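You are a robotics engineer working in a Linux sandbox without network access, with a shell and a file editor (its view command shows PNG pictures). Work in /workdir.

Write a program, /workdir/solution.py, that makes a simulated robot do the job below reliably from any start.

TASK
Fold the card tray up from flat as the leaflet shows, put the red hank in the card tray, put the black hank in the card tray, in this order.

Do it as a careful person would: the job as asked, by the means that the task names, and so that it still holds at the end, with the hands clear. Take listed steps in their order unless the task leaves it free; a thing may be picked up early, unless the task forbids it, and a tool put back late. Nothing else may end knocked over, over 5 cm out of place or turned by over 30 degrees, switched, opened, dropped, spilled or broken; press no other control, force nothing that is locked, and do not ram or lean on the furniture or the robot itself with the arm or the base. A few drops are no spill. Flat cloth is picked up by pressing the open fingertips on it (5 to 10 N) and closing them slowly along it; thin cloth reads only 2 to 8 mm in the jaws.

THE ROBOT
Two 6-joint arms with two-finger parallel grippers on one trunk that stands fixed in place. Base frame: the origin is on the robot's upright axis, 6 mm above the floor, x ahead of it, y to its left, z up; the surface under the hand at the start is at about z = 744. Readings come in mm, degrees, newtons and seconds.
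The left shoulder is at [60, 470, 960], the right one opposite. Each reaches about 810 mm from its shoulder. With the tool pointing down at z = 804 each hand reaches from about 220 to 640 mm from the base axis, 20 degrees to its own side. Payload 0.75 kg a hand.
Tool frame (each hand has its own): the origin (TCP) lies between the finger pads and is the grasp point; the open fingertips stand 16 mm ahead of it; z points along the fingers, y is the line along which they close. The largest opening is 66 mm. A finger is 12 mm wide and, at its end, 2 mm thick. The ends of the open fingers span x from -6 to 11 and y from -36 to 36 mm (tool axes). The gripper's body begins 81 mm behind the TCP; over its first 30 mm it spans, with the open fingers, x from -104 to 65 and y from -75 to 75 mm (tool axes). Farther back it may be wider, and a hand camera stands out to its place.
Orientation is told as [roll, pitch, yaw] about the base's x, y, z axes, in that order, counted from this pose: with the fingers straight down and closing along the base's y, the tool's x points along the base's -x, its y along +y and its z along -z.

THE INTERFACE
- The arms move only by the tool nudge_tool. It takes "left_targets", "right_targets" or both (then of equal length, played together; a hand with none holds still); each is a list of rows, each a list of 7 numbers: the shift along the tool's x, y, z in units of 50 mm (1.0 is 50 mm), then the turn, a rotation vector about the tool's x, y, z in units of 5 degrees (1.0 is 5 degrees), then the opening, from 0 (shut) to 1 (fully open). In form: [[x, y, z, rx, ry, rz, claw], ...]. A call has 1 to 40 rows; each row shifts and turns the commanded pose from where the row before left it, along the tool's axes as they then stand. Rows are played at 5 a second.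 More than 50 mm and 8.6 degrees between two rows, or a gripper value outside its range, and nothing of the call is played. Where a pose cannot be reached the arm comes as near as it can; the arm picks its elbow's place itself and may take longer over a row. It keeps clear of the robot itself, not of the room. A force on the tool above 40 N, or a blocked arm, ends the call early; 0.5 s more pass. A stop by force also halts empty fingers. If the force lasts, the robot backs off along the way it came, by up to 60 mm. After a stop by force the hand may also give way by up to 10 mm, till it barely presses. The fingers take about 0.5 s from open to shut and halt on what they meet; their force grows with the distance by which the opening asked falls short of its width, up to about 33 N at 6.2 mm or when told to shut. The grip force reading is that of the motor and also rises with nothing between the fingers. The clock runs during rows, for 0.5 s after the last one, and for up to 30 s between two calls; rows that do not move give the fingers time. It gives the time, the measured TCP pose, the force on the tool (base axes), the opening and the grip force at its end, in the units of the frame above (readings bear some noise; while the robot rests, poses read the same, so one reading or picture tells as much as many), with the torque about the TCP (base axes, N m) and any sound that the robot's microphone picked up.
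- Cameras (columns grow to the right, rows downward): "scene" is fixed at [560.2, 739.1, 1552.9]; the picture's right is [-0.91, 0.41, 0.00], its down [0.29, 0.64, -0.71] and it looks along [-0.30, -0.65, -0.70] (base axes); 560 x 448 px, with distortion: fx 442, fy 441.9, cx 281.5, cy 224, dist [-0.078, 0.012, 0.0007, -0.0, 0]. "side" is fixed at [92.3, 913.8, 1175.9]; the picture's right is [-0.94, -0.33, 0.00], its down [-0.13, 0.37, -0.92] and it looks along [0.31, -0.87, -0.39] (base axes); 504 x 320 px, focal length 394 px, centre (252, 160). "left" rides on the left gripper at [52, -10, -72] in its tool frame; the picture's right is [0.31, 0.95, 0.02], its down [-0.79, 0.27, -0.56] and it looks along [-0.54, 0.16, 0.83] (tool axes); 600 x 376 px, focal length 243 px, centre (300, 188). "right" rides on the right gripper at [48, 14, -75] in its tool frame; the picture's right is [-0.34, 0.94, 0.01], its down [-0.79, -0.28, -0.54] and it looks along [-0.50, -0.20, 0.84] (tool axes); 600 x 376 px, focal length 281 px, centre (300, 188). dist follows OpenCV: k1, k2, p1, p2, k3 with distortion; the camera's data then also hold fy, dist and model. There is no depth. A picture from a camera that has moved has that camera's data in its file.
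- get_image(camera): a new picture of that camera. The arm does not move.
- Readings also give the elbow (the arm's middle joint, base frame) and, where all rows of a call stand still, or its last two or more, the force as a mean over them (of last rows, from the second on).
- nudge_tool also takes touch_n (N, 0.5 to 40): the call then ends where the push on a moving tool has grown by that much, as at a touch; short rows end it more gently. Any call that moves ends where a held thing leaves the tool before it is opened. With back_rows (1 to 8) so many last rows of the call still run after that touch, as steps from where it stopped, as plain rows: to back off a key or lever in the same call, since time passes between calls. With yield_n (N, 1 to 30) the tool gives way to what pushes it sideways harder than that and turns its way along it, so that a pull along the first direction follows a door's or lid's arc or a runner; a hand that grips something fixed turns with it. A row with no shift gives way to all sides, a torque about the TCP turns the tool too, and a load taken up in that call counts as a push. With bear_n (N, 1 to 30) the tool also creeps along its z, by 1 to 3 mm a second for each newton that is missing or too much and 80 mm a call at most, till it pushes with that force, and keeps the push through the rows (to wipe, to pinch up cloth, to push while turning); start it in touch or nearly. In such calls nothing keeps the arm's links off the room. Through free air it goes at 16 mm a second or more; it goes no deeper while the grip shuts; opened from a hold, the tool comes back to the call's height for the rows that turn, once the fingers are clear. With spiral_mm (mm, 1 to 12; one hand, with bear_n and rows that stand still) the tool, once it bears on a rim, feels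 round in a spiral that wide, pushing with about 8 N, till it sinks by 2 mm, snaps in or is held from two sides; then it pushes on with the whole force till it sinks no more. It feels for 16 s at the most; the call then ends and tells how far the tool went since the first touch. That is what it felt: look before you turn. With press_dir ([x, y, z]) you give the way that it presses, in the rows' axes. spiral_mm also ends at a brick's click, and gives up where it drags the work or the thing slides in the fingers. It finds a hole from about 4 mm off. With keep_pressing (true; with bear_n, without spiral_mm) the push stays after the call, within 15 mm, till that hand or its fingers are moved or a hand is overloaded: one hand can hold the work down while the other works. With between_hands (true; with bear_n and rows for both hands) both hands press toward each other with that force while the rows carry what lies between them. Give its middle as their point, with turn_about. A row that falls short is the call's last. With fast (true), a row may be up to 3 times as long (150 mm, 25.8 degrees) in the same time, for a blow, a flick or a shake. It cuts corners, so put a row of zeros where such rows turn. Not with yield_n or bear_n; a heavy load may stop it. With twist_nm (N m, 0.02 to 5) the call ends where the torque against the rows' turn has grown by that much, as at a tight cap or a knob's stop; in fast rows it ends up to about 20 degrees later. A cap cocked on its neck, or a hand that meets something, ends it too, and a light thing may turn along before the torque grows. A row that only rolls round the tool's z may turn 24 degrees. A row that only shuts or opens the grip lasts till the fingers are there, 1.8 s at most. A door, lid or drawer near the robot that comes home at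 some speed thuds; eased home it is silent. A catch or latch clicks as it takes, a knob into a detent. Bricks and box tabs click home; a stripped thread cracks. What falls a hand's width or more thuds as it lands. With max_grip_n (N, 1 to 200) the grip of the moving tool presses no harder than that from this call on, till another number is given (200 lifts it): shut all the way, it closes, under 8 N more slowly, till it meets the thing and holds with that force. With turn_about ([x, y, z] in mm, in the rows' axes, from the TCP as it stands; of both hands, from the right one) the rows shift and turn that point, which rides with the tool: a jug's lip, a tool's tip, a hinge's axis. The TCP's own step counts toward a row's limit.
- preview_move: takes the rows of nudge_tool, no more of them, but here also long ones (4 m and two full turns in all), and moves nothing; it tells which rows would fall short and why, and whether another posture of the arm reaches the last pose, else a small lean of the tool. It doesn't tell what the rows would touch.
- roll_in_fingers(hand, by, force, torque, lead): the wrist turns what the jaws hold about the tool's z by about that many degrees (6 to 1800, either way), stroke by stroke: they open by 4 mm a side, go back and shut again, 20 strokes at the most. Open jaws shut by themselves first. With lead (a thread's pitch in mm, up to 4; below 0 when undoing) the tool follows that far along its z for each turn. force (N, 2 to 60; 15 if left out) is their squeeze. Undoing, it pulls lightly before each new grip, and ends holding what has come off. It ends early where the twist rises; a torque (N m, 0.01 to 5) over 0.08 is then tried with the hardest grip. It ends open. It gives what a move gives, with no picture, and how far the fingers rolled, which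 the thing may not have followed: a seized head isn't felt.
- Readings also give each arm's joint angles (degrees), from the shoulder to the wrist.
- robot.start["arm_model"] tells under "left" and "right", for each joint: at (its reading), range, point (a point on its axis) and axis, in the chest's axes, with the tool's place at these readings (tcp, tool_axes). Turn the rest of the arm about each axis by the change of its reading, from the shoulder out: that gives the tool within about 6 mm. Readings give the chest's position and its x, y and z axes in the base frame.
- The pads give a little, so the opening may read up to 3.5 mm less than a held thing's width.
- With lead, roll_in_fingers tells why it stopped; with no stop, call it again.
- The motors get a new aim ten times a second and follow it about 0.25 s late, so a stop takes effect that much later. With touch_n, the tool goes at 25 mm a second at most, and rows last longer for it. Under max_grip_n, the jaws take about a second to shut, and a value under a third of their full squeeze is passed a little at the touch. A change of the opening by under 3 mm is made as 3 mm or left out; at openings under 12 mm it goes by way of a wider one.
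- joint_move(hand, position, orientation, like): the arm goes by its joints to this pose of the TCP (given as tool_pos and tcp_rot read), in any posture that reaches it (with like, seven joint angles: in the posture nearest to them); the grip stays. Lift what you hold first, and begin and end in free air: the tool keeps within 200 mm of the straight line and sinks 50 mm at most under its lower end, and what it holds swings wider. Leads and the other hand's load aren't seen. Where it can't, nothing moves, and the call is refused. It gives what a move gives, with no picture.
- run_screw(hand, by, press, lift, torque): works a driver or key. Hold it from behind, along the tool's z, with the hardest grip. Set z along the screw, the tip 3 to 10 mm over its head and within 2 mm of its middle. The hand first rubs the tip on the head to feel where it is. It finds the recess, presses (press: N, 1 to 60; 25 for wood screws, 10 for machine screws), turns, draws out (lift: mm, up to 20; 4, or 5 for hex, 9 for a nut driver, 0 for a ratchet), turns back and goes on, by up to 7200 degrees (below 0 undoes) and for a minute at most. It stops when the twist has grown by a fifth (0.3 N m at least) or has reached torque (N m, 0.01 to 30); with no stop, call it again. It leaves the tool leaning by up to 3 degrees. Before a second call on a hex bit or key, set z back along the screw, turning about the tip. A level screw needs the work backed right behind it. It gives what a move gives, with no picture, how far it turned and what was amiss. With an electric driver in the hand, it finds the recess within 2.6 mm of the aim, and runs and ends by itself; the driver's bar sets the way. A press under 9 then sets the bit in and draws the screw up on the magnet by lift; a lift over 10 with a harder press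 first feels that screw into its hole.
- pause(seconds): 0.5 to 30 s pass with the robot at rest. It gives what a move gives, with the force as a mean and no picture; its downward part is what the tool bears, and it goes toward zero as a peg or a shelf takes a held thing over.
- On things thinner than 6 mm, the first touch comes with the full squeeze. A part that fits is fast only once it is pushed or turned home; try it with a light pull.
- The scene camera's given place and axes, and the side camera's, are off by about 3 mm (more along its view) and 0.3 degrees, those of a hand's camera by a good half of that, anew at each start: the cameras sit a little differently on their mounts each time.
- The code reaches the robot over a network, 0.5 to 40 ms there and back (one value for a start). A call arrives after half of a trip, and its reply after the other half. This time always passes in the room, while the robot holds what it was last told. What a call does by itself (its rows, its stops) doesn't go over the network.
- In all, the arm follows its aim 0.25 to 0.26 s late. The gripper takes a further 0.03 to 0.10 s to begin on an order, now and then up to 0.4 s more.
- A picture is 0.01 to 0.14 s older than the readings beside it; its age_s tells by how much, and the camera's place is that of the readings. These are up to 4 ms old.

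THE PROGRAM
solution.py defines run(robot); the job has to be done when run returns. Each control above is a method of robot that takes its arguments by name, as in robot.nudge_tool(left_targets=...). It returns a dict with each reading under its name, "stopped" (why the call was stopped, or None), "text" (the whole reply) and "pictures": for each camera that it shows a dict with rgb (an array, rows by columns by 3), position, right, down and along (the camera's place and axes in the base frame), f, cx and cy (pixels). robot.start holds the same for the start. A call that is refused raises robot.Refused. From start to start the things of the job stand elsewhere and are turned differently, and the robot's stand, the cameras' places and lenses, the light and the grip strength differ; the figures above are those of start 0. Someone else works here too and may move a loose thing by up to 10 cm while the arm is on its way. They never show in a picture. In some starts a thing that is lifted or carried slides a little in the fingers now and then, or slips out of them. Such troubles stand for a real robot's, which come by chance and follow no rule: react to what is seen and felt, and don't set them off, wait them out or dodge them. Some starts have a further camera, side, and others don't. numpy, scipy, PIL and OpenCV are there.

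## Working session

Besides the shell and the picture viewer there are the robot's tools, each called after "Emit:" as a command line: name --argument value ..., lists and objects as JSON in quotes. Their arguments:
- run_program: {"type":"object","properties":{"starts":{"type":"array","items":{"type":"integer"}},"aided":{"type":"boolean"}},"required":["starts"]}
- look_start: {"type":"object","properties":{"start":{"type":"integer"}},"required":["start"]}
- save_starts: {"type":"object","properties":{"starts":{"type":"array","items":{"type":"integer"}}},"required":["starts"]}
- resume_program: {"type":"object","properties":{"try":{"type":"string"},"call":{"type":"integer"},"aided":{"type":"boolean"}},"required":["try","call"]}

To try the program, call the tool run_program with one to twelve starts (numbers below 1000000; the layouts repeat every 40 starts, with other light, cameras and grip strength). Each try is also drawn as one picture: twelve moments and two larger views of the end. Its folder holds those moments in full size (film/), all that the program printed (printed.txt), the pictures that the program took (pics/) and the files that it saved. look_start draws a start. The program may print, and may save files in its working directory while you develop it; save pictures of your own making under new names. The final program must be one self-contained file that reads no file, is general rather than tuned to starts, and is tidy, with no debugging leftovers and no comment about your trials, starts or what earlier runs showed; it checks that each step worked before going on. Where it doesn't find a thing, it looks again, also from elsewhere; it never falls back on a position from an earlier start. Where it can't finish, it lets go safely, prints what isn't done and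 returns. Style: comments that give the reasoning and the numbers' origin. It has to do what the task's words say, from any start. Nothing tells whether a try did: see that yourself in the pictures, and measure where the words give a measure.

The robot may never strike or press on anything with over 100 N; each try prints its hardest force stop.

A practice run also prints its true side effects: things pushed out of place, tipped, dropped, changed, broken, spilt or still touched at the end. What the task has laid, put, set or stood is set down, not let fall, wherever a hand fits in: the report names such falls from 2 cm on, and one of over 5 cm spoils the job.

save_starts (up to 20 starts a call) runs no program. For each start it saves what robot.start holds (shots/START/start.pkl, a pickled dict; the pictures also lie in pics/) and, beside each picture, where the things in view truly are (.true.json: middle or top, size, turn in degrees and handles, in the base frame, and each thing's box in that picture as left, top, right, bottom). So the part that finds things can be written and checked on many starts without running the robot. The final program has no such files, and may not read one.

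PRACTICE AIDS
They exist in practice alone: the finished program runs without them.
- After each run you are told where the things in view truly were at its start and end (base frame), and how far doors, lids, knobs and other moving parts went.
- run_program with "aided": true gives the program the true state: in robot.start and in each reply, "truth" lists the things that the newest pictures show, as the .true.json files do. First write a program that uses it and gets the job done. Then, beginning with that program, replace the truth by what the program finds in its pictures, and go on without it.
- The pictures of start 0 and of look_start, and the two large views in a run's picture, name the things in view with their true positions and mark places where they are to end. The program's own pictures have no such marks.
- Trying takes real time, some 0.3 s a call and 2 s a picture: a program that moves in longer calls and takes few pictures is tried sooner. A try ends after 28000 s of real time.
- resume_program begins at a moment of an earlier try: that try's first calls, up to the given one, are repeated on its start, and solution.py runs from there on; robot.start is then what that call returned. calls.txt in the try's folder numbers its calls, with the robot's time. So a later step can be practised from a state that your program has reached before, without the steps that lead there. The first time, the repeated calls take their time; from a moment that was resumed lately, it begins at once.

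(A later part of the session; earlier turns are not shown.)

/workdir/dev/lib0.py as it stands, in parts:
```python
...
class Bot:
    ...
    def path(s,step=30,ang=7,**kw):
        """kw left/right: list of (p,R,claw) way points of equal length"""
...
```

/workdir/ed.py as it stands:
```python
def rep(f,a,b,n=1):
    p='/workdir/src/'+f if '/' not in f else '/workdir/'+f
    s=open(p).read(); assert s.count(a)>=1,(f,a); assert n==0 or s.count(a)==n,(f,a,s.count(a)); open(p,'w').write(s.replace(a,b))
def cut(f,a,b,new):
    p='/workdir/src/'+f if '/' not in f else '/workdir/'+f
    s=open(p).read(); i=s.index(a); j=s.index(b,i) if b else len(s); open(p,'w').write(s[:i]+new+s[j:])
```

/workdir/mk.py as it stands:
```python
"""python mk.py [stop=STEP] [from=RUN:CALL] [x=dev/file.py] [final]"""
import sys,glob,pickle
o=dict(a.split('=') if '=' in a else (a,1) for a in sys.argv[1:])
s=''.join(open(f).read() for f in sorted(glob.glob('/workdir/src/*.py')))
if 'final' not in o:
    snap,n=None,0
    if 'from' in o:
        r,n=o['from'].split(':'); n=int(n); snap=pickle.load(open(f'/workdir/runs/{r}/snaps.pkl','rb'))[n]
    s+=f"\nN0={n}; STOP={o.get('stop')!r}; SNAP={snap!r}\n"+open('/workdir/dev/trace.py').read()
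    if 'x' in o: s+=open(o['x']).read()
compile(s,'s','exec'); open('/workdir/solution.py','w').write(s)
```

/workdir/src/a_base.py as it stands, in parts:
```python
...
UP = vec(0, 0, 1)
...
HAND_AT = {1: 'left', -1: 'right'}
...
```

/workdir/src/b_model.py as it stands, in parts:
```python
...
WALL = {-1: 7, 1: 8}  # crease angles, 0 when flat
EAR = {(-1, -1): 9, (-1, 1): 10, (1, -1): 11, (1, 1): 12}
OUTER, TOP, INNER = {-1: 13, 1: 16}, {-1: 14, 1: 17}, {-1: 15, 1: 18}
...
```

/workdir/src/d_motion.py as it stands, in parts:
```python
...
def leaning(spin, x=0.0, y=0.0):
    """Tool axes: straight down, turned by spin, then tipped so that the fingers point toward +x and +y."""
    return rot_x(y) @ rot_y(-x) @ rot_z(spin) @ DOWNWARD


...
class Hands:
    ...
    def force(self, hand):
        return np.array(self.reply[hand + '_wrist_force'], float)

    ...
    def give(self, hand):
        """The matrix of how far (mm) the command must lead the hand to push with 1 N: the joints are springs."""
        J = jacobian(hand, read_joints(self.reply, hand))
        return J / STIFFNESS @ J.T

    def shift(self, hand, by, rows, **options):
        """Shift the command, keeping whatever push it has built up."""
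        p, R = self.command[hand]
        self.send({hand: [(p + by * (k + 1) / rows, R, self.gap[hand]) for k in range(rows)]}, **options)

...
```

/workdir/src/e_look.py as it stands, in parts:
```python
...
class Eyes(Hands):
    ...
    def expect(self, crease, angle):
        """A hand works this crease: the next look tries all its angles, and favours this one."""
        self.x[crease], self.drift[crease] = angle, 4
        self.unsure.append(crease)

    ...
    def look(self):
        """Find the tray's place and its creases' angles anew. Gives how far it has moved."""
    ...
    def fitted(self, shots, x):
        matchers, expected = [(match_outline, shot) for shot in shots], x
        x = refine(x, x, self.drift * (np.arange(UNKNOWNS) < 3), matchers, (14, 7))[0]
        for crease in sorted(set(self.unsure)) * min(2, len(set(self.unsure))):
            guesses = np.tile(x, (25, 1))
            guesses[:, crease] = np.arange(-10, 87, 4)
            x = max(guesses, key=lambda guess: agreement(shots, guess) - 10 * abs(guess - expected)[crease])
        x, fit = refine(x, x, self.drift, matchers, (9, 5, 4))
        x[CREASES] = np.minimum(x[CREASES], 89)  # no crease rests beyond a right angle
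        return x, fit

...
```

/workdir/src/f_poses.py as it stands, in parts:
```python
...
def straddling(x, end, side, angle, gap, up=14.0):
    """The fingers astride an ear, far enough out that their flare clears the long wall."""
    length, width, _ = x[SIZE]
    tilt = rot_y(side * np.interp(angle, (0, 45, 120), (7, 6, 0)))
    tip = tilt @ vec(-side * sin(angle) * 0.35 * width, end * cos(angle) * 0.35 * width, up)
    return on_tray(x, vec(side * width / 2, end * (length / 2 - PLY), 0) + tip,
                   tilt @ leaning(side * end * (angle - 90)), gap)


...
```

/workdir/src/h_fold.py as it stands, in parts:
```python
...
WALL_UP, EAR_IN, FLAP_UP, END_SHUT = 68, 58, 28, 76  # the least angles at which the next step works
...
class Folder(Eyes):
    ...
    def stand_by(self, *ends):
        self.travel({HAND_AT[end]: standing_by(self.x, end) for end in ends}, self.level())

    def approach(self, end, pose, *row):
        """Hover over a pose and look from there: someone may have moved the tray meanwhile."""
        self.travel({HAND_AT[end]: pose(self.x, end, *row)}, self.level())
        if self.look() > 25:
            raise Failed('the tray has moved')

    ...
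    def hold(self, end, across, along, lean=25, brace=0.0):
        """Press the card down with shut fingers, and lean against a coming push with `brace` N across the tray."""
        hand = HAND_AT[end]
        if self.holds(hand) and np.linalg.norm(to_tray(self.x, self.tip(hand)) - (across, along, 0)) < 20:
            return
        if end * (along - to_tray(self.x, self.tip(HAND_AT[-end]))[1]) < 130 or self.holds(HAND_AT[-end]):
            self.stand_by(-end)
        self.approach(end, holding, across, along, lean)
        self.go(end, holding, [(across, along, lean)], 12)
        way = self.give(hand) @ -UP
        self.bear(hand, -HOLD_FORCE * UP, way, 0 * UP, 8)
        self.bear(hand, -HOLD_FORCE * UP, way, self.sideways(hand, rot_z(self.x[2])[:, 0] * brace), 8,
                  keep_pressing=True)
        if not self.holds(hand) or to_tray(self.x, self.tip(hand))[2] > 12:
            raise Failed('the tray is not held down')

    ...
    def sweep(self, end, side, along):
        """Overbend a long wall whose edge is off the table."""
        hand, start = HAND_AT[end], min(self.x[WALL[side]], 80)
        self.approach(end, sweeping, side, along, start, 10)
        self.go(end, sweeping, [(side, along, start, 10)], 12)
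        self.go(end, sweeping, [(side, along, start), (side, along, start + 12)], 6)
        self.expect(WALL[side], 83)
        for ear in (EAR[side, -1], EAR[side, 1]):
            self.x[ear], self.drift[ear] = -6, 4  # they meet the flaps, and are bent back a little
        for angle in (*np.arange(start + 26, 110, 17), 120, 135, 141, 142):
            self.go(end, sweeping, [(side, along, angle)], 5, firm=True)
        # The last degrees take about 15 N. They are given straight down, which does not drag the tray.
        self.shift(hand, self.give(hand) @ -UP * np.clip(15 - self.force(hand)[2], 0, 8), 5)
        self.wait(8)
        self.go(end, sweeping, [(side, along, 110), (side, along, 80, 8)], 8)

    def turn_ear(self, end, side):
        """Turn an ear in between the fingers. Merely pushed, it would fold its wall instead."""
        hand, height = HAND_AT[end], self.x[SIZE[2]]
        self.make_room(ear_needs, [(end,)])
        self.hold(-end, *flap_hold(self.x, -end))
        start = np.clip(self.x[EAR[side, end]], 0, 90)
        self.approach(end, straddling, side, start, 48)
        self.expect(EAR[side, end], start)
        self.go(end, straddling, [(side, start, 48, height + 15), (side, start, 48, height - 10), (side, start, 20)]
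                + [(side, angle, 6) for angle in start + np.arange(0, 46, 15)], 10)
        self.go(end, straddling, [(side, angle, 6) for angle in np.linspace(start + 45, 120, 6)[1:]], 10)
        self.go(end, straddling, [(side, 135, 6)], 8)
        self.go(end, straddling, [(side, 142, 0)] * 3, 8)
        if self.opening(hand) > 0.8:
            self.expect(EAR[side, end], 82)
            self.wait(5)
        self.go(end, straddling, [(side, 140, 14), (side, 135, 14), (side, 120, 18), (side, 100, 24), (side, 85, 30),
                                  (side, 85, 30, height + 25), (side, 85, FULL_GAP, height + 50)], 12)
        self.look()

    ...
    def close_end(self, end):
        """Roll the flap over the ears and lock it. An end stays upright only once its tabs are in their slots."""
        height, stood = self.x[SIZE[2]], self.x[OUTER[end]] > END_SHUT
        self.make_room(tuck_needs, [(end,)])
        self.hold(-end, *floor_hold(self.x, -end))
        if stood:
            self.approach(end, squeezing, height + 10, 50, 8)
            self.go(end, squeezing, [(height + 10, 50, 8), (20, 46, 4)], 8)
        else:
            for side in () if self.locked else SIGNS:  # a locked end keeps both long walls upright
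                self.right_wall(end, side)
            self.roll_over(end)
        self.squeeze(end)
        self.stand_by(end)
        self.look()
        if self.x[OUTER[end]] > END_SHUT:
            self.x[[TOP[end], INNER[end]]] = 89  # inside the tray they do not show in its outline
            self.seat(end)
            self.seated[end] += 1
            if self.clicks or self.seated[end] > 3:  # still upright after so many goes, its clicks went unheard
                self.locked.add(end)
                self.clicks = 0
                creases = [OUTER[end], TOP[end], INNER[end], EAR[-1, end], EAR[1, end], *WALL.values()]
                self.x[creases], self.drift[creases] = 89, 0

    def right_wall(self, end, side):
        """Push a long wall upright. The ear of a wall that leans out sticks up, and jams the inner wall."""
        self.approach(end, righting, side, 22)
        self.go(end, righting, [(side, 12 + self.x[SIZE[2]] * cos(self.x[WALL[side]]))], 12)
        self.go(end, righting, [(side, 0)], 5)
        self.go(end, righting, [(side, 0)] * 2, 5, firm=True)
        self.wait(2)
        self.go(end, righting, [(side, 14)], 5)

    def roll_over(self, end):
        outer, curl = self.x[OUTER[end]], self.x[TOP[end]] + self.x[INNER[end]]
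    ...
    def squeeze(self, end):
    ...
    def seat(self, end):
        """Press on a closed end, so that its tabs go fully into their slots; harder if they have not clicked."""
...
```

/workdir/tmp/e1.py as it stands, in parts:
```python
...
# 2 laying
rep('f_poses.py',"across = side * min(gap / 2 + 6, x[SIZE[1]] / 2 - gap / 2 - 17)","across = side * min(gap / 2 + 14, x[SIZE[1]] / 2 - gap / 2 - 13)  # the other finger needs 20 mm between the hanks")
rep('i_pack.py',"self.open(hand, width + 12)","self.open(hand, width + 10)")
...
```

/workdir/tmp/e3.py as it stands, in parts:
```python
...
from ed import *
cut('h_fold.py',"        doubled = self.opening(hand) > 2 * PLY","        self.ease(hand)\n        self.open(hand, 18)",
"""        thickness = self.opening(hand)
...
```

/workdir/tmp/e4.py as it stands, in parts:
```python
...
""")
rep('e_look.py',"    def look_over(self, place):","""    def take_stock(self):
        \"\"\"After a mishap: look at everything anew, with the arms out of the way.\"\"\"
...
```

```bash
cd /workdir && python - <<'EOF'
import sys
sys.path.insert(0,'/workdir')
from ed import *
rep('h_fold.py','''        # The last degrees take about 15 N. They are given straight down, which does not drag the tray.
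        self.shift(hand, self.give(hand) @ -UP * np.clip(15 - self.force(hand)[2], 0, 8), 5)
''','''        # A last push straight down does not drag the tray. Much more than 13 N would splay the ears.
        self.shift(hand, self.give(hand) @ -UP * np.clip(13 - self.force(hand)[2], 0, 4.5), 5)
''')
rep('h_fold.py','''self.x[ear], self.drift[ear] = -6, 4''','''self.x[ear], self.drift[ear] = -8, 4''')
rep('h_fold.py','''        start = np.clip(self.x[EAR[side, end]], 0, 90)
''','''        start = self.x[EAR[side, end]]
''')
rep('f_poses.py','''                   tilt @ leaning(side * end * (angle - 90)), gap)''','''                   tilt @ leaning(side * end * (max(angle, 0) - 90)), gap)  # the wrist turns no farther back''')
rep('e_look.py','''            guesses = np.tile(x, (25, 1))
            guesses[:, crease] = np.arange(-10, 87, 4)
''','''            angles = np.arange(-34 if crease in EAR.values() else -10, 87, 4)  # only ears have room to bend backward
            guesses = np.tile(x, (len(angles), 1))
            guesses[:, crease] = angles
''')
rep('h_fold.py','''        self.squeeze(end)
        self.stand_by(end)
        self.look()
        if self.x[OUTER[end]] > END_SHUT:
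            self.x[[TOP[end], INNER[end]]] = 89  # inside the tray they do not show in its outline
            self.seat(end)
            self.seated[end] += 1
            if self.clicks or self.seated[end] > 3:  # still upright after so many goes, its clicks went unheard
                self.locked.add(end)
                self.clicks = 0
                creases = [OUTER[end], TOP[end], INNER[end], EAR[-1, end], EAR[1, end], *WALL.values()]
                self.x[creases], self.drift[creases] = 89, 0
''','''        self.squeeze(end)
        if self.stands(end):
            self.seat(end)
            self.seated[end] += 1
            # If it is still upright after many goes, its clicks went unheard.
            if self.clicks or (self.stands(end) and self.seated[end] > 3):
                self.locked.add(end)
                self.clicks = 0
                creases = [OUTER[end], TOP[end], INNER[end], EAR[-1, end], EAR[1, end], *WALL.values()]
                self.x[creases], self.drift[creases] = 89, 0

    def stands(self, end):
        """Whether a rolled-over end stays upright with both hands off the tray."""
        self.expect(OUTER[end], self.x[OUTER[end]])
        for crease in (TOP[end], INNER[end]):
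            self.expect(crease, min(self.x[crease], 50))  # as they rest if it has sprung open
        self.stand_by(end)
        self.stand_by(-end)
        self.look()
        if self.x[OUTER[end]] > END_SHUT:
            self.x[[TOP[end], INNER[end]]] = 89  # inside the tray they do not show in its outline
        return self.x[OUTER[end]] > END_SHUT
''')
rep('h_fold.py','''        hand = HAND_AT[end]
        self.stand_by(-end)
        self.approach(end, seating, 12)''','''        hand = HAND_AT[end]
        self.approach(end, seating, 12)''')
EOF
awk 'length>120{print FILENAME": "FNR}' src/*.py; python mk.py && echo built
```

```text
built
```

Emit:
run_program --starts '[126,123,203,117,86,104,95,113,89,98]' --aided true

```text
start 126: the program ran to its end; ended at 950 s after 612 calls; force stops 0; side effects: none; picture: runs/071_start126/film.png
truly, at the start (base frame, mm): card tray middle [424.0, -84.0, 742.0], turned -88.0 degrees; red hank middle [310.0, 282.0, 753.0], turned 108.0 degrees; card tray inside top [428.0, -83.0, 743.0], turned -88.0 degrees; black hank middle [445.0, -429.0, 753.0], turned -93.0 degrees; card tray left front ear middle [322.0, 55.0, 742.0], turned to 0.0 degrees (shut 90.0, open 0.0); card tray left wall top middle [417.0, 92.0, 742.0], turned to 0.0 degrees (shut 90.0, open 0.0); card tray left outer wall middle [418.0, 60.0, 742.0], turned to 0.0 degrees (shut 90.0, open 0.0); card tray left inner wall middle [415.0, 123.0, 742.0], turned to 0.0 degrees (shut 90.0, open 0.0); card tray right front ear middle [333.0, -230.0, 742.0], turned to 0.0 degrees (shut 90.0, open 0.0); card tray right outer wall middle [430.0, -227.0, 742.0], turned to 0.0 degrees (shut 90.0, open 0.0); card tray right wall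 top middle [431.0, -259.0, 742.0], turned to 0.0 degrees (shut 90.0, open 0.0); card tray right inner wall middle [432.0, -290.0, 742.0], turned to 0.0 degrees (shut 90.0, open 0.0); card tray front wall middle [326.0, -87.0, 742.0], turned to 0.0 degrees (shut 90.0, open 0.0); card tray left back ear middle [514.0, 63.0, 742.0], turned to 0.0 degrees (shut 90.0, open 0.0); card tray right back ear middle [526.0, -222.0, 742.0], turned to 0.0 degrees (shut 90.0, open 0.0); card tray back wall middle [522.0, -80.0, 742.0], turned to 0.0 degrees (shut 90.0, open 0.0)
truly, at the end (base frame, mm): card tray middle [387.0, -17.0, 742.0], turned -81.0 degrees; red hank middle [427.0, -3.0, 756.0], turned -77.0 degrees; card tray inside top [391.0, -16.0, 743.0], turned -81.0 degrees; black hank middle [356.0, -27.0, 756.0], turned 102.0 degrees; card tray left wall top middle [371.0, 94.0, 799.0], turned to 83.4 degrees (shut 90.0, open 0.0); card tray left outer wall middle [370.0, 97.0, 770.0], turned to 89.5 degrees (shut 90.0, open 0.0); card tray right wall top middle [404.0, -128.0, 799.0], turned to 83.1 degrees (shut 90.0, open 0.0); card tray front wall middle [319.0, -27.0, 770.0], turned to 90.7 degrees (shut 90.0, open 0.0); card tray right outer wall middle [404.0, -131.0, 770.0], turned to 89.5 degrees (shut 90.0, open 0.0); card tray right inner wall middle [403.0, -124.0, 771.0], turned to 96.1 degrees (shut 90.0, open 0.0)
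truly, parts that move: card tray left front ear turns from 90 (shut) to 0 (open) degrees: 0 at the start, -16.7 to 141.8 on the way, 89.6 at the end; card tray left wall top turns from 90 (shut) to 0 (open) degrees: 0 at the start, 0 to 99.3 on the way, 83.4 at the end; card tray left outer wall turns from 90 (shut) to 0 (open) degrees: 0 at the start, 0 to 90.5 on the way, 89.5 at the end; card tray left inner wall turns from 90 (shut) to 0 (open) degrees: 0 at the start, 0 to 109.5 on the way, 95.9 at the end; card tray right front ear turns from 90 (shut) to 0 (open) degrees: 0 at the start, -16.7 to 141.1 on the way, 89.6 at the end; card tray right outer wall turns from 90 (shut) to 0 (open) degrees: 0 at the start, -0.1 to 90.5 on the way, 89.5 at the end; card tray right wall top turns from 90 (shut) to 0 (open) degrees: 0 at the start, -0.1 to 99 on the way, 83.1 at the end; card tray right inner wall turns from 90 (shut) to 0 (open) degrees: 0 at the start, 0 to 110.5 on the way, 96.1 at the end

start 123: the program ran to its end; ended at 950 s after 603 calls; force stops 0; side effects: none; picture: runs/071_start123/film.png
truly, at the start (base frame, mm): card tray middle [500.0, -20.0, 755.0], turned 92.0 degrees; red hank middle [430.0, 359.0, 766.0], turned -168.0 degrees; card tray inside top [495.0, -20.0, 757.0], turned 92.0 degrees; black hank middle [469.0, -422.0, 766.0], turned -66.0 degrees; card tray right back ear middle [389.0, 107.0, 755.0], turned to 0.0 degrees (shut 90.0, open 0.0); card tray left back ear middle [396.0, -153.0, 755.0], turned to 0.0 degrees (shut 90.0, open 0.0); card tray back wall middle [391.0, -23.0, 755.0], turned to 0.0 degrees (shut 90.0, open 0.0); card tray right wall top middle [495.0, 145.0, 755.0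], turned to 0.0 degrees (shut 90.0, open 0.0); card tray right outer wall middle [496.0, 110.0, 755.0], turned to 0.0 degrees (shut 90.0, open 0.0); card tray right inner wall middle [494.0, 179.0, 755.0], turned to 0.0 degrees (shut 90.0, open 0.0); card tray left outer wall middle [503.0, -150.0, 755.0], turned to 0.0 degrees (shut 90.0, open 0.0); card tray left wall top middle [504.0, -184.0, 755.0], turned to 0.0 degrees (shut 90.0, open 0.0); card tray left inner wall middle [505.0, -218.0, 755.0], turned to 0.0 degrees (shut 90.0, open 0.0); card tray right front ear middle [603.0, 114.0, 755.0], turned to 0.0 degrees (shut 90.0, open 0.0); card tray left front ear middle [610.0, -146.0, 755.0], turned to 0.0 degrees (shut 90.0, open 0.0); card tray front wall middle [608.0, -16.0, 755.0], turned to 0.0 degrees (shut 90.0, open 0.0)
truly, at the end (base frame, mm): card tray middle [445.0, -34.0, 755.0], turned 94.0 degrees; red hank middle [476.0, -27.0, 769.0], turned -84.0 degrees; card tray inside top [440.0, -34.0, 757.0], turned 94.0 degrees; black hank middle [411.0, -41.0, 769.0], turned 97.0 degrees; card tray right wall top middle [438.0, 61.0, 818.0], turned to 83.9 degrees (shut 90.0, open 0.0); card tray left wall top middle [452.0, -129.0, 818.0], turned to 83.7 degrees (shut 90.0, open 0.0); card tray right outer wall middle [438.0, 65.0, 786.0], turned to 89.6 degrees (shut 90.0, open 0.0); card tray left outer wall middle [452.0, -133.0, 786.0], turned to 89.6 degrees (shut 90.0, open 0.0); card tray left inner wall middle [451.0, -125.0, 787.0], turned to 95.6 degrees (shut 90.0, open 0.0); card tray back wall middle [367.0, -39.0, 786.0], turned to 89.3 degrees (shut 90.0, open 0.0)
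truly, parts that move: card tray right back ear turns from 90 (shut) to 0 (open) degrees: 0 at the start, -27.8 to 141.6 on the way, 89.6 at the end; card tray left back ear turns from 90 (shut) to 0 (open) degrees: 0 at the start, -27.8 to 141.7 on the way, 89.6 at the end; card tray back wall turns from 90 (shut) to 0 (open) degrees: 0 at the start, 0 to 146.4 on the way, 89.3 at the end; card tray right wall top turns from 90 (shut) to 0 (open) degrees: 0 at the start, 0 to 98.4 on the way, 83.9 at the end; card tray right outer wall turns from 90 (shut) to 0 (open) degrees: 0 at the start, -0.2 to 90.4 on the way, 89.6 at the end; card tray right inner wall turns from 90 (shut) to 0 (open) degrees: 0 at the start, 0 to 101.5 on the way, 95.4 at the end; card tray left outer wall turns from 90 (shut) to 0 (open) degrees: 0 at the start, -0.1 to 90.4 on the way, 89.6 at the end; card tray left wall top turns from 90 (shut) to 0 (open) degrees: 0 at the start, 0 to 100.1 on the way, 83.7 at the end

start 203: the program ran to its end; ended at 1022 s after 672 calls; force stops 0; side effects: none; picture: runs/071_start203/film.png
truly, at the start (base frame, mm): card tray middle [500.0, -19.0, 755.0], turned 92.0 degrees; red hank middle [430.0, 360.0, 766.0], turned -168.0 degrees; card tray inside top [495.0, -20.0, 757.0], turned 92.0 degrees; black hank middle [469.0, -422.0, 766.0], turned -66.0 degrees; card tray right back ear middle [389.0, 107.0, 755.0], turned to 0.0 degrees (shut 90.0, open 0.0); card tray right inner wall middle [494.0, 179.0, 755.0], turned to 0.0 degrees (shut 90.0, open 0.0); card tray right wall top middle [495.0, 145.0, 755.0], turned to 0.0 degrees (shut 90.0, open 0.0); card tray right outer wall middle [496.0, 111.0,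 755.0], turned to 0.0 degrees (shut 90.0, open 0.0); card tray back wall middle [391.0, -23.0, 755.0], turned to 0.0 degrees (shut 90.0, open 0.0); card tray right front ear middle [603.0, 114.0, 755.0], turned to 0.0 degrees (shut 90.0, open 0.0); card tray left back ear middle [396.0, -153.0, 755.0], turned to 0.0 degrees (shut 90.0, open 0.0); card tray front wall middle [608.0, -16.0, 755.0], turned to 0.0 degrees (shut 90.0, open 0.0); card tray left outer wall middle [503.0, -149.0, 755.0], turned to 0.0 degrees (shut 90.0, open 0.0); card tray left wall top middle [504.0, -184.0, 755.0], turned to 0.0 degrees (shut 90.0, open 0.0); card tray left inner wall middle [505.0, -218.0, 755.0], turned to 0.0 degrees (shut 90.0, open 0.0)
truly, at the end (base frame, mm): card tray middle [442.0, -31.0, 755.0], turned 92.0 degrees; red hank middle [475.0, -26.0, 769.0], turned -86.0 degrees; card tray inside top [438.0, -32.0, 757.0], turned 92.0 degrees; black hank middle [407.0, -36.0, 769.0], turned 92.0 degrees; card tray right wall top middle [438.0, 64.0, 818.0], turned to 83.6 degrees (shut 90.0, open 0.0); card tray left wall top middle [446.0, -127.0, 818.0], turned to 83.7 degrees (shut 90.0, open 0.0); card tray right outer wall middle [438.0, 67.0, 786.0], turned to 89.6 degrees (shut 90.0, open 0.0); card tray right inner wall middle [438.0, 60.0, 787.0], turned to 95.7 degrees (shut 90.0, open 0.0); card tray back wall middle [365.0, -35.0, 786.0], turned to 89.3 degrees (shut 90.0, open 0.0); card tray left inner wall middle [446.0, -123.0, 787.0], turned to 95.6 degrees (shut 90.0, open 0.0)
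truly, parts that move: card tray right back ear turns from 90 (shut) to 0 (open) degrees: 0 at the start, -22.5 to 141.2 on the way, 89.6 at the end; card tray right inner wall turns from 90 (shut) to 0 (open) degrees: 0 at the start, 0 to 108.3 on the way, 95.7 at the end; card tray right wall top turns from 90 (shut) to 0 (open) degrees: 0 at the start, 0 to 97.9 on the way, 83.6 at the end; card tray right outer wall turns from 90 (shut) to 0 (open) degrees: 0 at the start, 0 to 90.4 on the way, 89.6 at the end; card tray back wall turns from 90 (shut) to 0 (open) degrees: 0 at the start, 0 to 146.1 on the way, 89.3 at the end; card tray right front ear turns from 90 (shut) to 0 (open) degrees: 0 at the start, -22.3 to 140.7 on the way, 89.6 at the end; card tray left back ear turns from 90 (shut) to 0 (open) degrees: 0 at the start, -22.5 to 141.8 on the way, 89.6 at the end; card tray front wall turns from 90 (shut) to 0 (open) degrees: 0 at the start, 0 to 144.4 on the way, 89.3 at the end

start 117: the program ran to its end; ended at 963 s after 653 calls; force stops 0; side effects: none; picture: runs/071_start117/film.png
truly, at the start (base frame, mm): card tray middle [484.0, -21.0, 754.0], turned -94.0 degrees; red hank middle [398.0, 352.0, 764.0], turned 179.0 degrees; card tray inside top [488.0, -21.0, 756.0], turned -94.0 degrees; black hank middle [477.0, -306.0, 764.0], turned 158.0 degrees; card tray right front ear middle [373.0, -143.0, 754.0], turned to 0.0 degrees (shut 90.0, open 0.0); card tray right wall top middle [473.0, -176.0, 754.0], turned to 0.0 degrees (shut 90.0, open 0.0); card tray right outer wall middle [475.0, -146.0, 754.0], turned to 0.0 degrees (shut 90.0, open 0.0); card tray right inner wall middle [471.0, -206.0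, 754.0], turned to 0.0 degrees (shut 90.0, open 0.0); card tray front wall middle [381.0, -14.0, 754.0], turned to 0.0 degrees (shut 90.0, open 0.0); card tray left front ear middle [392.0, 115.0, 754.0], turned to 0.0 degrees (shut 90.0, open 0.0); card tray right back ear middle [576.0, -157.0, 754.0], turned to 0.0 degrees (shut 90.0, open 0.0); card tray left outer wall middle [493.0, 104.0, 754.0], turned to 0.0 degrees (shut 90.0, open 0.0); card tray left wall top middle [495.0, 134.0, 754.0], turned to 0.0 degrees (shut 90.0, open 0.0); card tray left inner wall middle [497.0, 164.0, 754.0], turned to 0.0 degrees (shut 90.0, open 0.0); card tray back wall middle [586.0, -28.0, 754.0], turned to 0.0 degrees (shut 90.0, open 0.0); card tray left back ear middle [594.0, 101.0, 754.0], turned to 0.0 degrees (shut 90.0, open 0.0)
truly, at the end (base frame, mm): card tray middle [434.0, -23.0, 754.0], turned -91.0 degrees; red hank middle [469.0, -23.0, 767.0], turned 93.0 degrees; card tray inside top [438.0, -24.0, 756.0], turned -91.0 degrees; black hank middle [399.0, -19.0, 767.0], turned 89.0 degrees; card tray left wall top middle [436.0, 72.0, 808.0], turned to 83.3 degrees (shut 90.0, open 0.0); card tray right wall top middle [432.0, -119.0, 808.0], turned to 83.8 degrees (shut 90.0, open 0.0); card tray front wall middle [358.0, -22.0, 781.0], turned to 89.2 degrees (shut 90.0, open 0.0); card tray left outer wall middle [436.0, 75.0, 781.0], turned to 89.5 degrees (shut 90.0, open 0.0); card tray right outer wall middle [432.0, -122.0, 781.0], turned to 89.5 degrees (shut 90.0, open 0.0); card tray right inner wall middle [432.0, -115.0, 782.0], turned to 95.4 degrees (shut 90.0, open 0.0)
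truly, parts that move: card tray right front ear turns from 90 (shut) to 0 (open) degrees: 0 at the start, -26.8 to 141.3 on the way, 89.6 at the end; card tray right wall top turns from 90 (shut) to 0 (open) degrees: 0 at the start, 0 to 98.8 on the way, 83.8 at the end; card tray right outer wall turns from 90 (shut) to 0 (open) degrees: 0 at the start, 0 to 90.5 on the way, 89.5 at the end; card tray right inner wall turns from 90 (shut) to 0 (open) degrees: 0 at the start, 0 to 101.8 on the way, 95.4 at the end; card tray front wall turns from 90 (shut) to 0 (open) degrees: 0 at the start, 0 to 145.8 on the way, 89.2 at the end; card tray left front ear turns from 90 (shut) to 0 (open) degrees: 0 at the start, -26.8 to 140.4 on the way, 89.6 at the end; card tray right back ear turns from 90 (shut) to 0 (open) degrees: 0 at the start, -33.3 to 138.4 on the way, 89.6 at the end; card tray left outer wall turns from 90 (shut) to 0 (open) degrees: 0 at the start, 0 to 90.5 on the way, 89.5 at the end

start 86: the program ran to its end; ended at 875 s after 567 calls; force stops 0; side effects: none; picture: runs/071_start86/film.png
truly, at the start (base frame, mm): card tray middle [424.0, -84.0, 742.0], turned -88.0 degrees; red hank middle [310.0, 282.0, 753.0], turned 108.0 degrees; card tray inside top [428.0, -83.0, 743.0], turned -88.0 degrees; black hank middle [445.0, -429.0, 753.0], turned -93.0 degrees; card tray right front ear middle [333.0, -230.0, 742.0], turned to 0.0 degrees (shut 90.0, open 0.0); card tray right outer wall middle [430.0, -227.0, 742.0], turned to 0.0 degrees (shut 90.0, open 0.0); card tray right wall top middle [431.0, -259.0, 742.0], turned to 0.0 degrees (shut 90.0, open 0.0); card tray right inner wall middle [432.0, -290.0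, 742.0], turned to 0.0 degrees (shut 90.0, open 0.0); card tray left front ear middle [322.0, 55.0, 742.0], turned to 0.0 degrees (shut 90.0, open 0.0); card tray front wall middle [326.0, -87.0, 742.0], turned to 0.0 degrees (shut 90.0, open 0.0); card tray left inner wall middle [415.0, 123.0, 742.0], turned to 0.0 degrees (shut 90.0, open 0.0); card tray left wall top middle [417.0, 92.0, 742.0], turned to 0.0 degrees (shut 90.0, open 0.0); card tray left outer wall middle [418.0, 60.0, 742.0], turned to 0.0 degrees (shut 90.0, open 0.0); card tray right back ear middle [526.0, -222.0, 742.0], turned to 0.0 degrees (shut 90.0, open 0.0); card tray left back ear middle [514.0, 63.0, 742.0], turned to 0.0 degrees (shut 90.0, open 0.0); card tray back wall middle [522.0, -80.0, 742.0], turned to 0.0 degrees (shut 90.0, open 0.0)
truly, at the end (base frame, mm): card tray middle [370.0, -36.0, 742.0], turned -89.0 degrees; red hank middle [404.0, -27.0, 756.0], turned -88.0 degrees; card tray inside top [373.0, -36.0, 743.0], turned -89.0 degrees; black hank middle [336.0, -43.0, 756.0], turned 93.0 degrees; card tray left wall top middle [368.0, 76.0, 799.0], turned to 82.4 degrees (shut 90.0, open 0.0); card tray right wall top middle [371.0, -148.0, 799.0], turned to 83.6 degrees (shut 90.0, open 0.0); card tray left outer wall middle [368.0, 79.0, 770.0], turned to 89.5 degrees (shut 90.0, open 0.0); card tray left inner wall middle [368.0, 72.0, 771.0], turned to 96.8 degrees (shut 90.0, open 0.0); card tray right outer wall middle [371.0, -151.0, 770.0], turned to 89.5 degrees (shut 90.0, open 0.0); card tray right inner wall middle [371.0, -144.0, 771.0], turned to 95.7 degrees (shut 90.0, open 0.0); card tray front wall middle [300.0, -37.0, 770.0], turned to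 89.4 degrees (shut 90.0, open 0.0)
truly, parts that move: card tray right front ear turns from 90 (shut) to 0 (open) degrees: 0 at the start, -7 to 141.2 on the way, 89.6 at the end; card tray right outer wall turns from 90 (shut) to 0 (open) degrees: 0 at the start, 0 to 91 on the way, 89.5 at the end; card tray right wall top turns from 90 (shut) to 0 (open) degrees: 0 at the start, 0 to 98.8 on the way, 83.6 at the end; card tray right inner wall turns from 90 (shut) to 0 (open) degrees: 0 at the start, 0 to 101.7 on the way, 95.7 at the end; card tray left front ear turns from 90 (shut) to 0 (open) degrees: 0 at the start, -18.7 to 140.7 on the way, 89.6 at the end; card tray front wall turns from 90 (shut) to 0 (open) degrees: 0 at the start, 0 to 143 on the way, 89.4 at the end; card tray left inner wall turns from 90 (shut) to 0 (open) degrees: 0 at the start, 0 to 109.6 on the way, 96.8 at the end; card tray left wall top turns from 90 (shut) to 0 (open) degrees: 0 at the start, 0 to 98.4 on the way, 82.4 at the end

start 104: the program ran to its end; ended at 1159 s after 796 calls; force stops 1, the hardest at 40 N; side effects: none; picture: runs/071_start104/film.png
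truly, at the start (base frame, mm): card tray middle [406.0, -26.0, 749.0], turned -46.0 degrees; red hank middle [251.0, 288.0, 760.0], turned -82.0 degrees; card tray inside top [409.0, -23.0, 750.0], turned -46.0 degrees; black hank middle [615.0, -343.0, 760.0], turned -71.0 degrees; card tray left outer wall middle [314.0, 71.0, 749.0], turned to 0.0 degrees (shut 90.0, open 0.0); card tray left wall top middle [292.0, 93.0, 749.0], turned to 0.0 degrees (shut 90.0, open 0.0); card tray left inner wall middle [271.0, 116.0, 749.0], turned to 0.0 degrees (shut 90.0, open 0.0); card tray left back ear middle [386.0, 143.0, 749.0], turned to 0.0 degrees (shut 90.0, open 0.0); card tray right front ear middle [427.0, -194.0, 749.0], turned to 0.0 degrees (shut 90.0, open 0.0); card tray front wall middle [332.0, -97.0, 749.0], turned to 0.0 degrees (shut 90.0, open 0.0); card tray left front ear middle [239.0, 2.0, 749.0], turned to 0.0 degrees (shut 90.0, open 0.0); card tray back wall middle [481.0, 46.0, 749.0], turned to 0.0 degrees (shut 90.0, open 0.0); card tray right outer wall middle [499.0, -122.0, 749.0], turned to 0.0 degrees (shut 90.0, open 0.0); card tray right wall top middle [520.0, -145.0, 749.0], turned to 0.0 degrees (shut 90.0, open 0.0); card tray right inner wall middle [541.0, -167.0, 749.0], turned to 0.0 degrees (shut 90.0, open 0.0); card tray right back ear middle [574.0, -53.0, 749.0], turned to 0.0 degrees (shut 90.0, open 0.0)
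truly, at the end (base frame, mm): card tray middle [391.0, -14.0, 749.0], turned -76.0 degrees; red hank middle [433.0, 3.0, 763.0], turned 107.0 degrees; card tray inside top [395.0, -13.0, 750.0], turned -76.0 degrees; black hank middle [357.0, -23.0, 763.0], turned 107.0 degrees; card tray right wall top middle [415.0, -114.0, 805.0], turned to 83.7 degrees (shut 90.0, open 0.0); card tray right outer wall middle [416.0, -117.0, 777.0], turned to 89.5 degrees (shut 90.0, open 0.0); card tray right inner wall middle [414.0, -110.0, 778.0], turned to 95.5 degrees (shut 90.0, open 0.0); card tray left wall top middle [367.0, 85.0, 805.0], turned to 83.3 degrees (shut 90.0, open 0.0); card tray left outer wall middle [366.0, 88.0, 777.0], turned to 89.5 degrees (shut 90.0, open 0.0)
truly, parts that move: card tray left outer wall turns from 90 (shut) to 0 (open) degrees: 0 at the start, 0 to 90.5 on the way, 89.5 at the end; card tray left wall top turns from 90 (shut) to 0 (open) degrees: 0 at the start, 0 to 99.4 on the way, 83.3 at the end; card tray left inner wall turns from 90 (shut) to 0 (open) degrees: 0 at the start, 0 to 109.4 on the way, 95.9 at the end; card tray left back ear turns from 90 (shut) to 0 (open) degrees: 0 at the start, -24.9 to 138.3 on the way, 89.6 at the end; card tray right front ear turns from 90 (shut) to 0 (open) degrees: 0 at the start, -27.9 to 141.8 on the way, 89.6 at the end; card tray front wall turns from 90 (shut) to 0 (open) degrees: 0 at the start, 0 to 146.9 on the way, 89.4 at the end; card tray left front ear turns from 90 (shut) to 0 (open) degrees: 0 at the start, -27.9 to 139.9 on the way, 89.6 at the end; card tray back wall turns from 90 (shut) to 0 (open) degrees: 0 at the start, 0 to 145.2 on the way, 89.4 at the end

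start 95: the program ran to its end; ended at 888 s after 573 calls; force stops 0; side effects: none; picture: runs/071_start95/film.png
truly, at the start (base frame, mm): card tray middle [398.0, -43.0, 752.0], turned -81.0 degrees; red hank middle [393.0, 325.0, 762.0], turned -71.0 degrees; card tray inside top [403.0, -42.0, 754.0], turned -81.0 degrees; black hank middle [413.0, -367.0, 762.0], turned 161.0 degrees; card tray left outer wall middle [375.0, 105.0, 752.0], turned to 0.0 degrees (shut 90.0, open 0.0); card tray left wall top middle [370.0, 138.0, 752.0], turned to 0.0 degrees (shut 90.0, open 0.0); card tray left front ear middle [269.0, 90.0, 752.0], turned to 0.0 degrees (shut 90.0, open 0.0); card tray left inner wall middle [365.0, 171.0, 752.0], turned to 0.0 degrees (shut 90.0, open 0.0); card tray left back ear middle [481.0, 123.0, 752.0], turned to 0.0 degrees (shut 90.0, open 0.0); card tray front wall middle [291.0, -59.0, 752.0], turned to 0.0 degrees (shut 90.0, open 0.0); card tray right front ear middle [316.0, -208.0, 752.0], turned to 0.0 degrees (shut 90.0, open 0.0); card tray right wall top middle [427.0, -223.0, 752.0], turned to 0.0 degrees (shut 90.0, open 0.0); card tray right outer wall middle [422.0, -190.0, 752.0], turned to 0.0 degrees (shut 90.0, open 0.0); card tray right inner wall middle [432.0, -256.0, 752.0], turned to 0.0 degrees (shut 90.0, open 0.0); card tray back wall middle [506.0, -26.0, 752.0], turned to 0.0 degrees (shut 90.0, open 0.0); card tray right back ear middle [528.0, -175.0, 752.0], turned to 0.0 degrees (shut 90.0, open 0.0)
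truly, at the end (base frame, mm): card tray middle [395.0, 11.0, 752.0], turned -88.0 degrees; red hank middle [429.0, 18.0, 765.0], turned 93.0 degrees; card tray inside top [399.0, 11.0, 754.0], turned -88.0 degrees; black hank middle [360.0, 19.0, 765.0], turned 94.0 degrees; card tray left wall top middle [391.0, 127.0, 813.0], turned to 83.5 degrees (shut 90.0, open 0.0); card tray right wall top middle [398.0, -105.0, 813.0], turned to 83.8 degrees (shut 90.0, open 0.0); card tray left outer wall middle [391.0, 130.0, 782.0], turned to 89.6 degrees (shut 90.0, open 0.0); card tray left inner wall middle [391.0, 123.0, 783.0], turned to 95.7 degrees (shut 90.0, open 0.0); card tray right outer wall middle [398.0, -108.0, 782.0], turned to 89.6 degrees (shut 90.0, open 0.0); card tray right inner wall middle [398.0, -101.0, 783.0], turned to 95.5 degrees (shut 90.0, open 0.0)
truly, parts that move: card tray left outer wall turns from 90 (shut) to 0 (open) degrees: 0 at the start, 0 to 90.4 on the way, 89.6 at the end; card tray left wall top turns from 90 (shut) to 0 (open) degrees: 0 at the start, 0 to 98.6 on the way, 83.5 at the end; card tray left front ear turns from 90 (shut) to 0 (open) degrees: 0 at the start, -25.7 to 140.4 on the way, 89.6 at the end; card tray left inner wall turns from 90 (shut) to 0 (open) degrees: 0 at the start, 0 to 108.9 on the way, 95.7 at the end; card tray left back ear turns from 90 (shut) to 0 (open) degrees: 0 at the start, -27.9 to 138.9 on the way, 89.6 at the end; card tray front wall turns from 90 (shut) to 0 (open) degrees: 0 at the start, 0 to 145.6 on the way, 89.3 at the end; card tray right front ear turns from 90 (shut) to 0 (open) degrees: 0 at the start, -25.7 to 141.3 on the way, 89.6 at the end; card tray right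 wall top turns from 90 (shut) to 0 (open) degrees: 0 at the start, 0 to 98.5 on the way, 83.8 at the end

start 113: the program ran to its end; ended at 911 s after 581 calls; force stops 0; side effects: none; picture: runs/071_start113/film.png
truly, at the start (base frame, mm): card tray middle [377.0, -31.0, 742.0], turned -120.0 degrees; red hank middle [316.0, 317.0, 752.0], turned 105.0 degrees; card tray inside top [381.0, -33.0, 744.0], turned -120.0 degrees; black hank middle [325.0, -417.0, 752.0], turned 133.0 degrees; card tray left front ear middle [358.0, 141.0, 742.0], turned to 0.0 degrees (shut 90.0, open 0.0); card tray front wall middle [288.0, 20.0, 742.0], turned to 0.0 degrees (shut 90.0, open 0.0); card tray left outer wall middle [448.0, 93.0, 742.0], turned to 0.0 degrees (shut 90.0, open 0.0); card tray left wall top middle [466.0, 123.0, 742.0], turned to 0.0 degrees (shut 90.0, open 0.0); card tray left inner wall middle [482.0, 153.0, 742.0], turned to 0.0 degrees (shut 90.0, open 0.0); card tray right back ear middle [396.0, -204.0, 742.0], turned to 0.0 degrees (shut 90.0, open 0.0); card tray left back ear middle [536.0, 40.0, 742.0], turned to 0.0 degrees (shut 90.0, open 0.0); card tray back wall middle [467.0, -83.0, 742.0], turned to 0.0 degrees (shut 90.0, open 0.0); card tray right front ear middle [219.0, -103.0, 742.0], turned to 0.0 degrees (shut 90.0, open 0.0); card tray right inner wall middle [272.0, -216.0, 742.0], turned to 0.0 degrees (shut 90.0, open 0.0); card tray right wall top middle [289.0, -186.0, 742.0], turned to 0.0 degrees (shut 90.0, open 0.0); card tray right outer wall middle [306.0, -156.0, 742.0], turned to 0.0 degrees (shut 90.0, open 0.0)
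truly, at the end (base frame, mm): card tray middle [384.0, 14.0, 742.0], turned -101.0 degrees; red hank middle [418.0, 10.0, 755.0], turned -98.0 degrees; card tray inside top [388.0, 13.0, 744.0], turned -101.0 degrees; black hank middle [347.0, 16.0, 755.0], turned -98.0 degrees; card tray left wall top middle [404.0, 120.0, 805.0], turned to 83.8 degrees (shut 90.0, open 0.0); card tray front wall middle [313.0, 27.0, 774.0], turned to 89.3 degrees (shut 90.0, open 0.0); card tray left outer wall middle [405.0, 124.0, 774.0], turned to 89.6 degrees (shut 90.0, open 0.0); card tray left inner wall middle [404.0, 117.0, 775.0], turned to 95.5 degrees (shut 90.0, open 0.0); card tray right wall top middle [364.0, -93.0, 805.0], turned to 83.2 degrees (shut 90.0, open 0.0); card tray right outer wall middle [363.0, -96.0, 774.0], turned to 89.6 degrees (shut 90.0, open 0.0); card tray right inner wall middle [365.0, -89.0, 775.0], turned to 96.1 degrees (shut 90.0, open 0.0)
truly, parts that move: card tray left front ear turns from 90 (shut) to 0 (open) degrees: 0 at the start, -23.7 to 141.6 on the way, 89.6 at the end; card tray front wall turns from 90 (shut) to 0 (open) degrees: 0 at the start, 0 to 144.9 on the way, 89.3 at the end; card tray left outer wall turns from 90 (shut) to 0 (open) degrees: 0 at the start, 0 to 90.4 on the way, 89.6 at the end; card tray left wall top turns from 90 (shut) to 0 (open) degrees: 0 at the start, 0 to 99.3 on the way, 83.8 at the end; card tray left inner wall turns from 90 (shut) to 0 (open) degrees: 0 at the start, 0 to 109.3 on the way, 95.5 at the end; card tray right back ear turns from 90 (shut) to 0 (open) degrees: 0 at the start, -23.4 to 138.7 on the way, 89.6 at the end; card tray left back ear turns from 90 (shut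) to 0 (open) degrees: 0 at the start, -23.4 to 139.7 on the way, 89.6 at the end; card tray back wall turns from 90 (shut) to 0 (open) degrees: 0 at the start, 0 to 144.8 on the way, 89.3 at the end

start 89: the program ran to its end; ended at 838 s after 550 calls; force stops 0; side effects: none; picture: runs/071_start89/film.png
truly, at the start (base frame, mm): card tray middle [413.0, -55.0, 758.0], turned -87.0 degrees; red hank middle [595.0, 248.0, 770.0], turned -11.0 degrees; card tray inside top [417.0, -55.0, 760.0], turned -87.0 degrees; black hank middle [355.0, -402.0, 770.0], turned -67.0 degrees; card tray right front ear middle [317.0, -210.0, 758.0], turned to 0.0 degrees (shut 90.0, open 0.0); card tray front wall middle [308.0, -60.0, 758.0], turned to 0.0 degrees (shut 90.0, open 0.0); card tray right outer wall middle [420.0, -201.0, 758.0], turned to 0.0 degrees (shut 90.0, open 0.0); card tray right wall top middle [422.0, -231.0, 758.0], turned to 0.0 degrees (shut 90.0, open 0.0); card tray right inner wall middle [423.0, -261.0, 758.0], turned to 0.0 degrees (shut 90.0, open 0.0); card tray right back ear middle [524.0, -199.0, 758.0], turned to 0.0 degrees (shut 90.0, open 0.0); card tray back wall middle [518.0, -50.0, 758.0], turned to 0.0 degrees (shut 90.0, open 0.0); card tray left front ear middle [302.0, 89.0, 758.0], turned to 0.0 degrees (shut 90.0, open 0.0); card tray left outer wall middle [405.0, 91.0, 758.0], turned to 0.0 degrees (shut 90.0, open 0.0); card tray left wall top middle [404.0, 121.0, 758.0], turned to 0.0 degrees (shut 90.0, open 0.0); card tray left inner wall middle [402.0, 151.0, 758.0], turned to 0.0 degrees (shut 90.0, open 0.0); card tray left back ear middle [509.0, 100.0, 758.0], turned to 0.0 degrees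 (shut 90.0, open 0.0)
truly, at the end (base frame, mm): card tray middle [394.0, -4.0, 758.0], turned -91.0 degrees; red hank middle [431.0, -1.0, 773.0], turned -89.0 degrees; card tray inside top [398.0, -4.0, 760.0], turned -91.0 degrees; black hank middle [360.0, -8.0, 773.0], turned 92.0 degrees; card tray right wall top middle [392.0, -119.0, 813.0], turned to 83.9 degrees (shut 90.0, open 0.0); card tray right inner wall middle [392.0, -115.0, 787.0], turned to 95.3 degrees (shut 90.0, open 0.0)
truly, parts that move: card tray right front ear turns from 90 (shut) to 0 (open) degrees: 0 at the start, -23.1 to 140.2 on the way, 89.6 at the end; card tray front wall turns from 90 (shut) to 0 (open) degrees: 0 at the start, 0 to 144.5 on the way, 89.3 at the end; card tray right outer wall turns from 90 (shut) to 0 (open) degrees: 0 at the start, 0 to 91.1 on the way, 89.5 at the end; card tray right wall top turns from 90 (shut) to 0 (open) degrees: 0 at the start, 0 to 98.7 on the way, 83.9 at the end; card tray right inner wall turns from 90 (shut) to 0 (open) degrees: 0 at the start, 0 to 110 on the way, 95.3 at the end; card tray right back ear turns from 90 (shut) to 0 (open) degrees: 0 at the start, -22.6 to 138.8 on the way, 89.6 at the end; card tray back wall turns from 90 (shut) to 0 (open) degrees: 0 at the start, 0 to 144.3 on the way, 89.3 at the end; card tray left front ear turns from 90 (shut) to 0 (open) degrees: 0 at the start, -23.1 to 141.3 on the way, 89.6 at the end

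start 98: the program ran to its end; ended at 927 s after 604 calls; force stops 1, the hardest at 40 N; side effects: none; picture: runs/071_start98/film.png
truly, at the start (base frame, mm): card tray middle [347.0, -134.0, 752.0], turned -80.0 degrees; red hank middle [374.0, 261.0, 763.0], turned -50.0 degrees; card tray inside top [352.0, -133.0, 754.0], turned -80.0 degrees; black hank middle [438.0, -415.0, 763.0], turned 96.0 degrees; card tray left inner wall middle [315.0, 53.0, 752.0], turned to 0.0 degrees (shut 90.0, open 0.0); card tray left wall top middle [320.0, 24.0, 752.0], turned to 0.0 degrees (shut 90.0, open 0.0); card tray left outer wall middle [325.0, -6.0, 752.0], turned to 0.0 degrees (shut 90.0, open 0.0); card tray left front ear middle [223.0, -19.0, 752.0], turned to 0.0 degrees (shut 90.0, open 0.0); card tray left back ear middle [426.0, 16.0, 752.0], turned to 0.0 degrees (shut 90.0, open 0.0); card tray right inner wall middle [380.0, -320.0, 752.0], turned to 0.0 degrees (shut 90.0, open 0.0); card tray right wall top middle [375.0, -291.0, 752.0], turned to 0.0 degrees (shut 90.0, open 0.0); card tray right outer wall middle [370.0, -261.0, 752.0], turned to 0.0 degrees (shut 90.0, open 0.0); card tray right back ear middle [472.0, -248.0, 752.0], turned to 0.0 degrees (shut 90.0, open 0.0); card tray front wall middle [245.0, -151.0, 752.0], turned to 0.0 degrees (shut 90.0, open 0.0); leaflet middle [638.0, -194.0, 884.0], turned -92.0 degrees; card tray right front ear middle [269.0, -283.0, 752.0], turned to 0.0 degrees (shut 90.0, open 0.0)
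truly, at the end (base frame, mm): card tray middle [337.0, -79.0, 752.0], turned -88.0 degrees; red hank middle [375.0, -71.0, 766.0], turned -88.0 degrees; card tray inside top [341.0, -78.0, 754.0], turned -88.0 degrees; black hank middle [296.0, -84.0, 766.0], turned -86.0 degrees
truly, parts that move: card tray left inner wall turns from 90 (shut) to 0 (open) degrees: 0 at the start, 0 to 110.1 on the way, 95.8 at the end; card tray left wall top turns from 90 (shut) to 0 (open) degrees: 0 at the start, 0 to 99.5 on the way, 83.3 at the end; card tray left outer wall turns from 90 (shut) to 0 (open) degrees: 0 at the start, 0 to 90.5 on the way, 89.5 at the end; card tray left front ear turns from 90 (shut) to 0 (open) degrees: 0 at the start, -21.9 to 141.2 on the way, 89.6 at the end; card tray left back ear turns from 90 (shut) to 0 (open) degrees: 0 at the start, -22.8 to 138.4 on the way, 89.6 at the end; card tray right inner wall turns from 90 (shut) to 0 (open) degrees: 0 at the start, 0 to 108.9 on the way, 95.1 at the end; card tray right wall top turns from 90 (shut) to 0 (open) degrees: 0 at the start, 0 to 98.7 on the way, 84.1 at the end; card tray right outer wall turns from 90 (shut) to 0 (open) degrees: 0 at the start, -0.1 to 91.4 on the way, 89.5 at the end
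```

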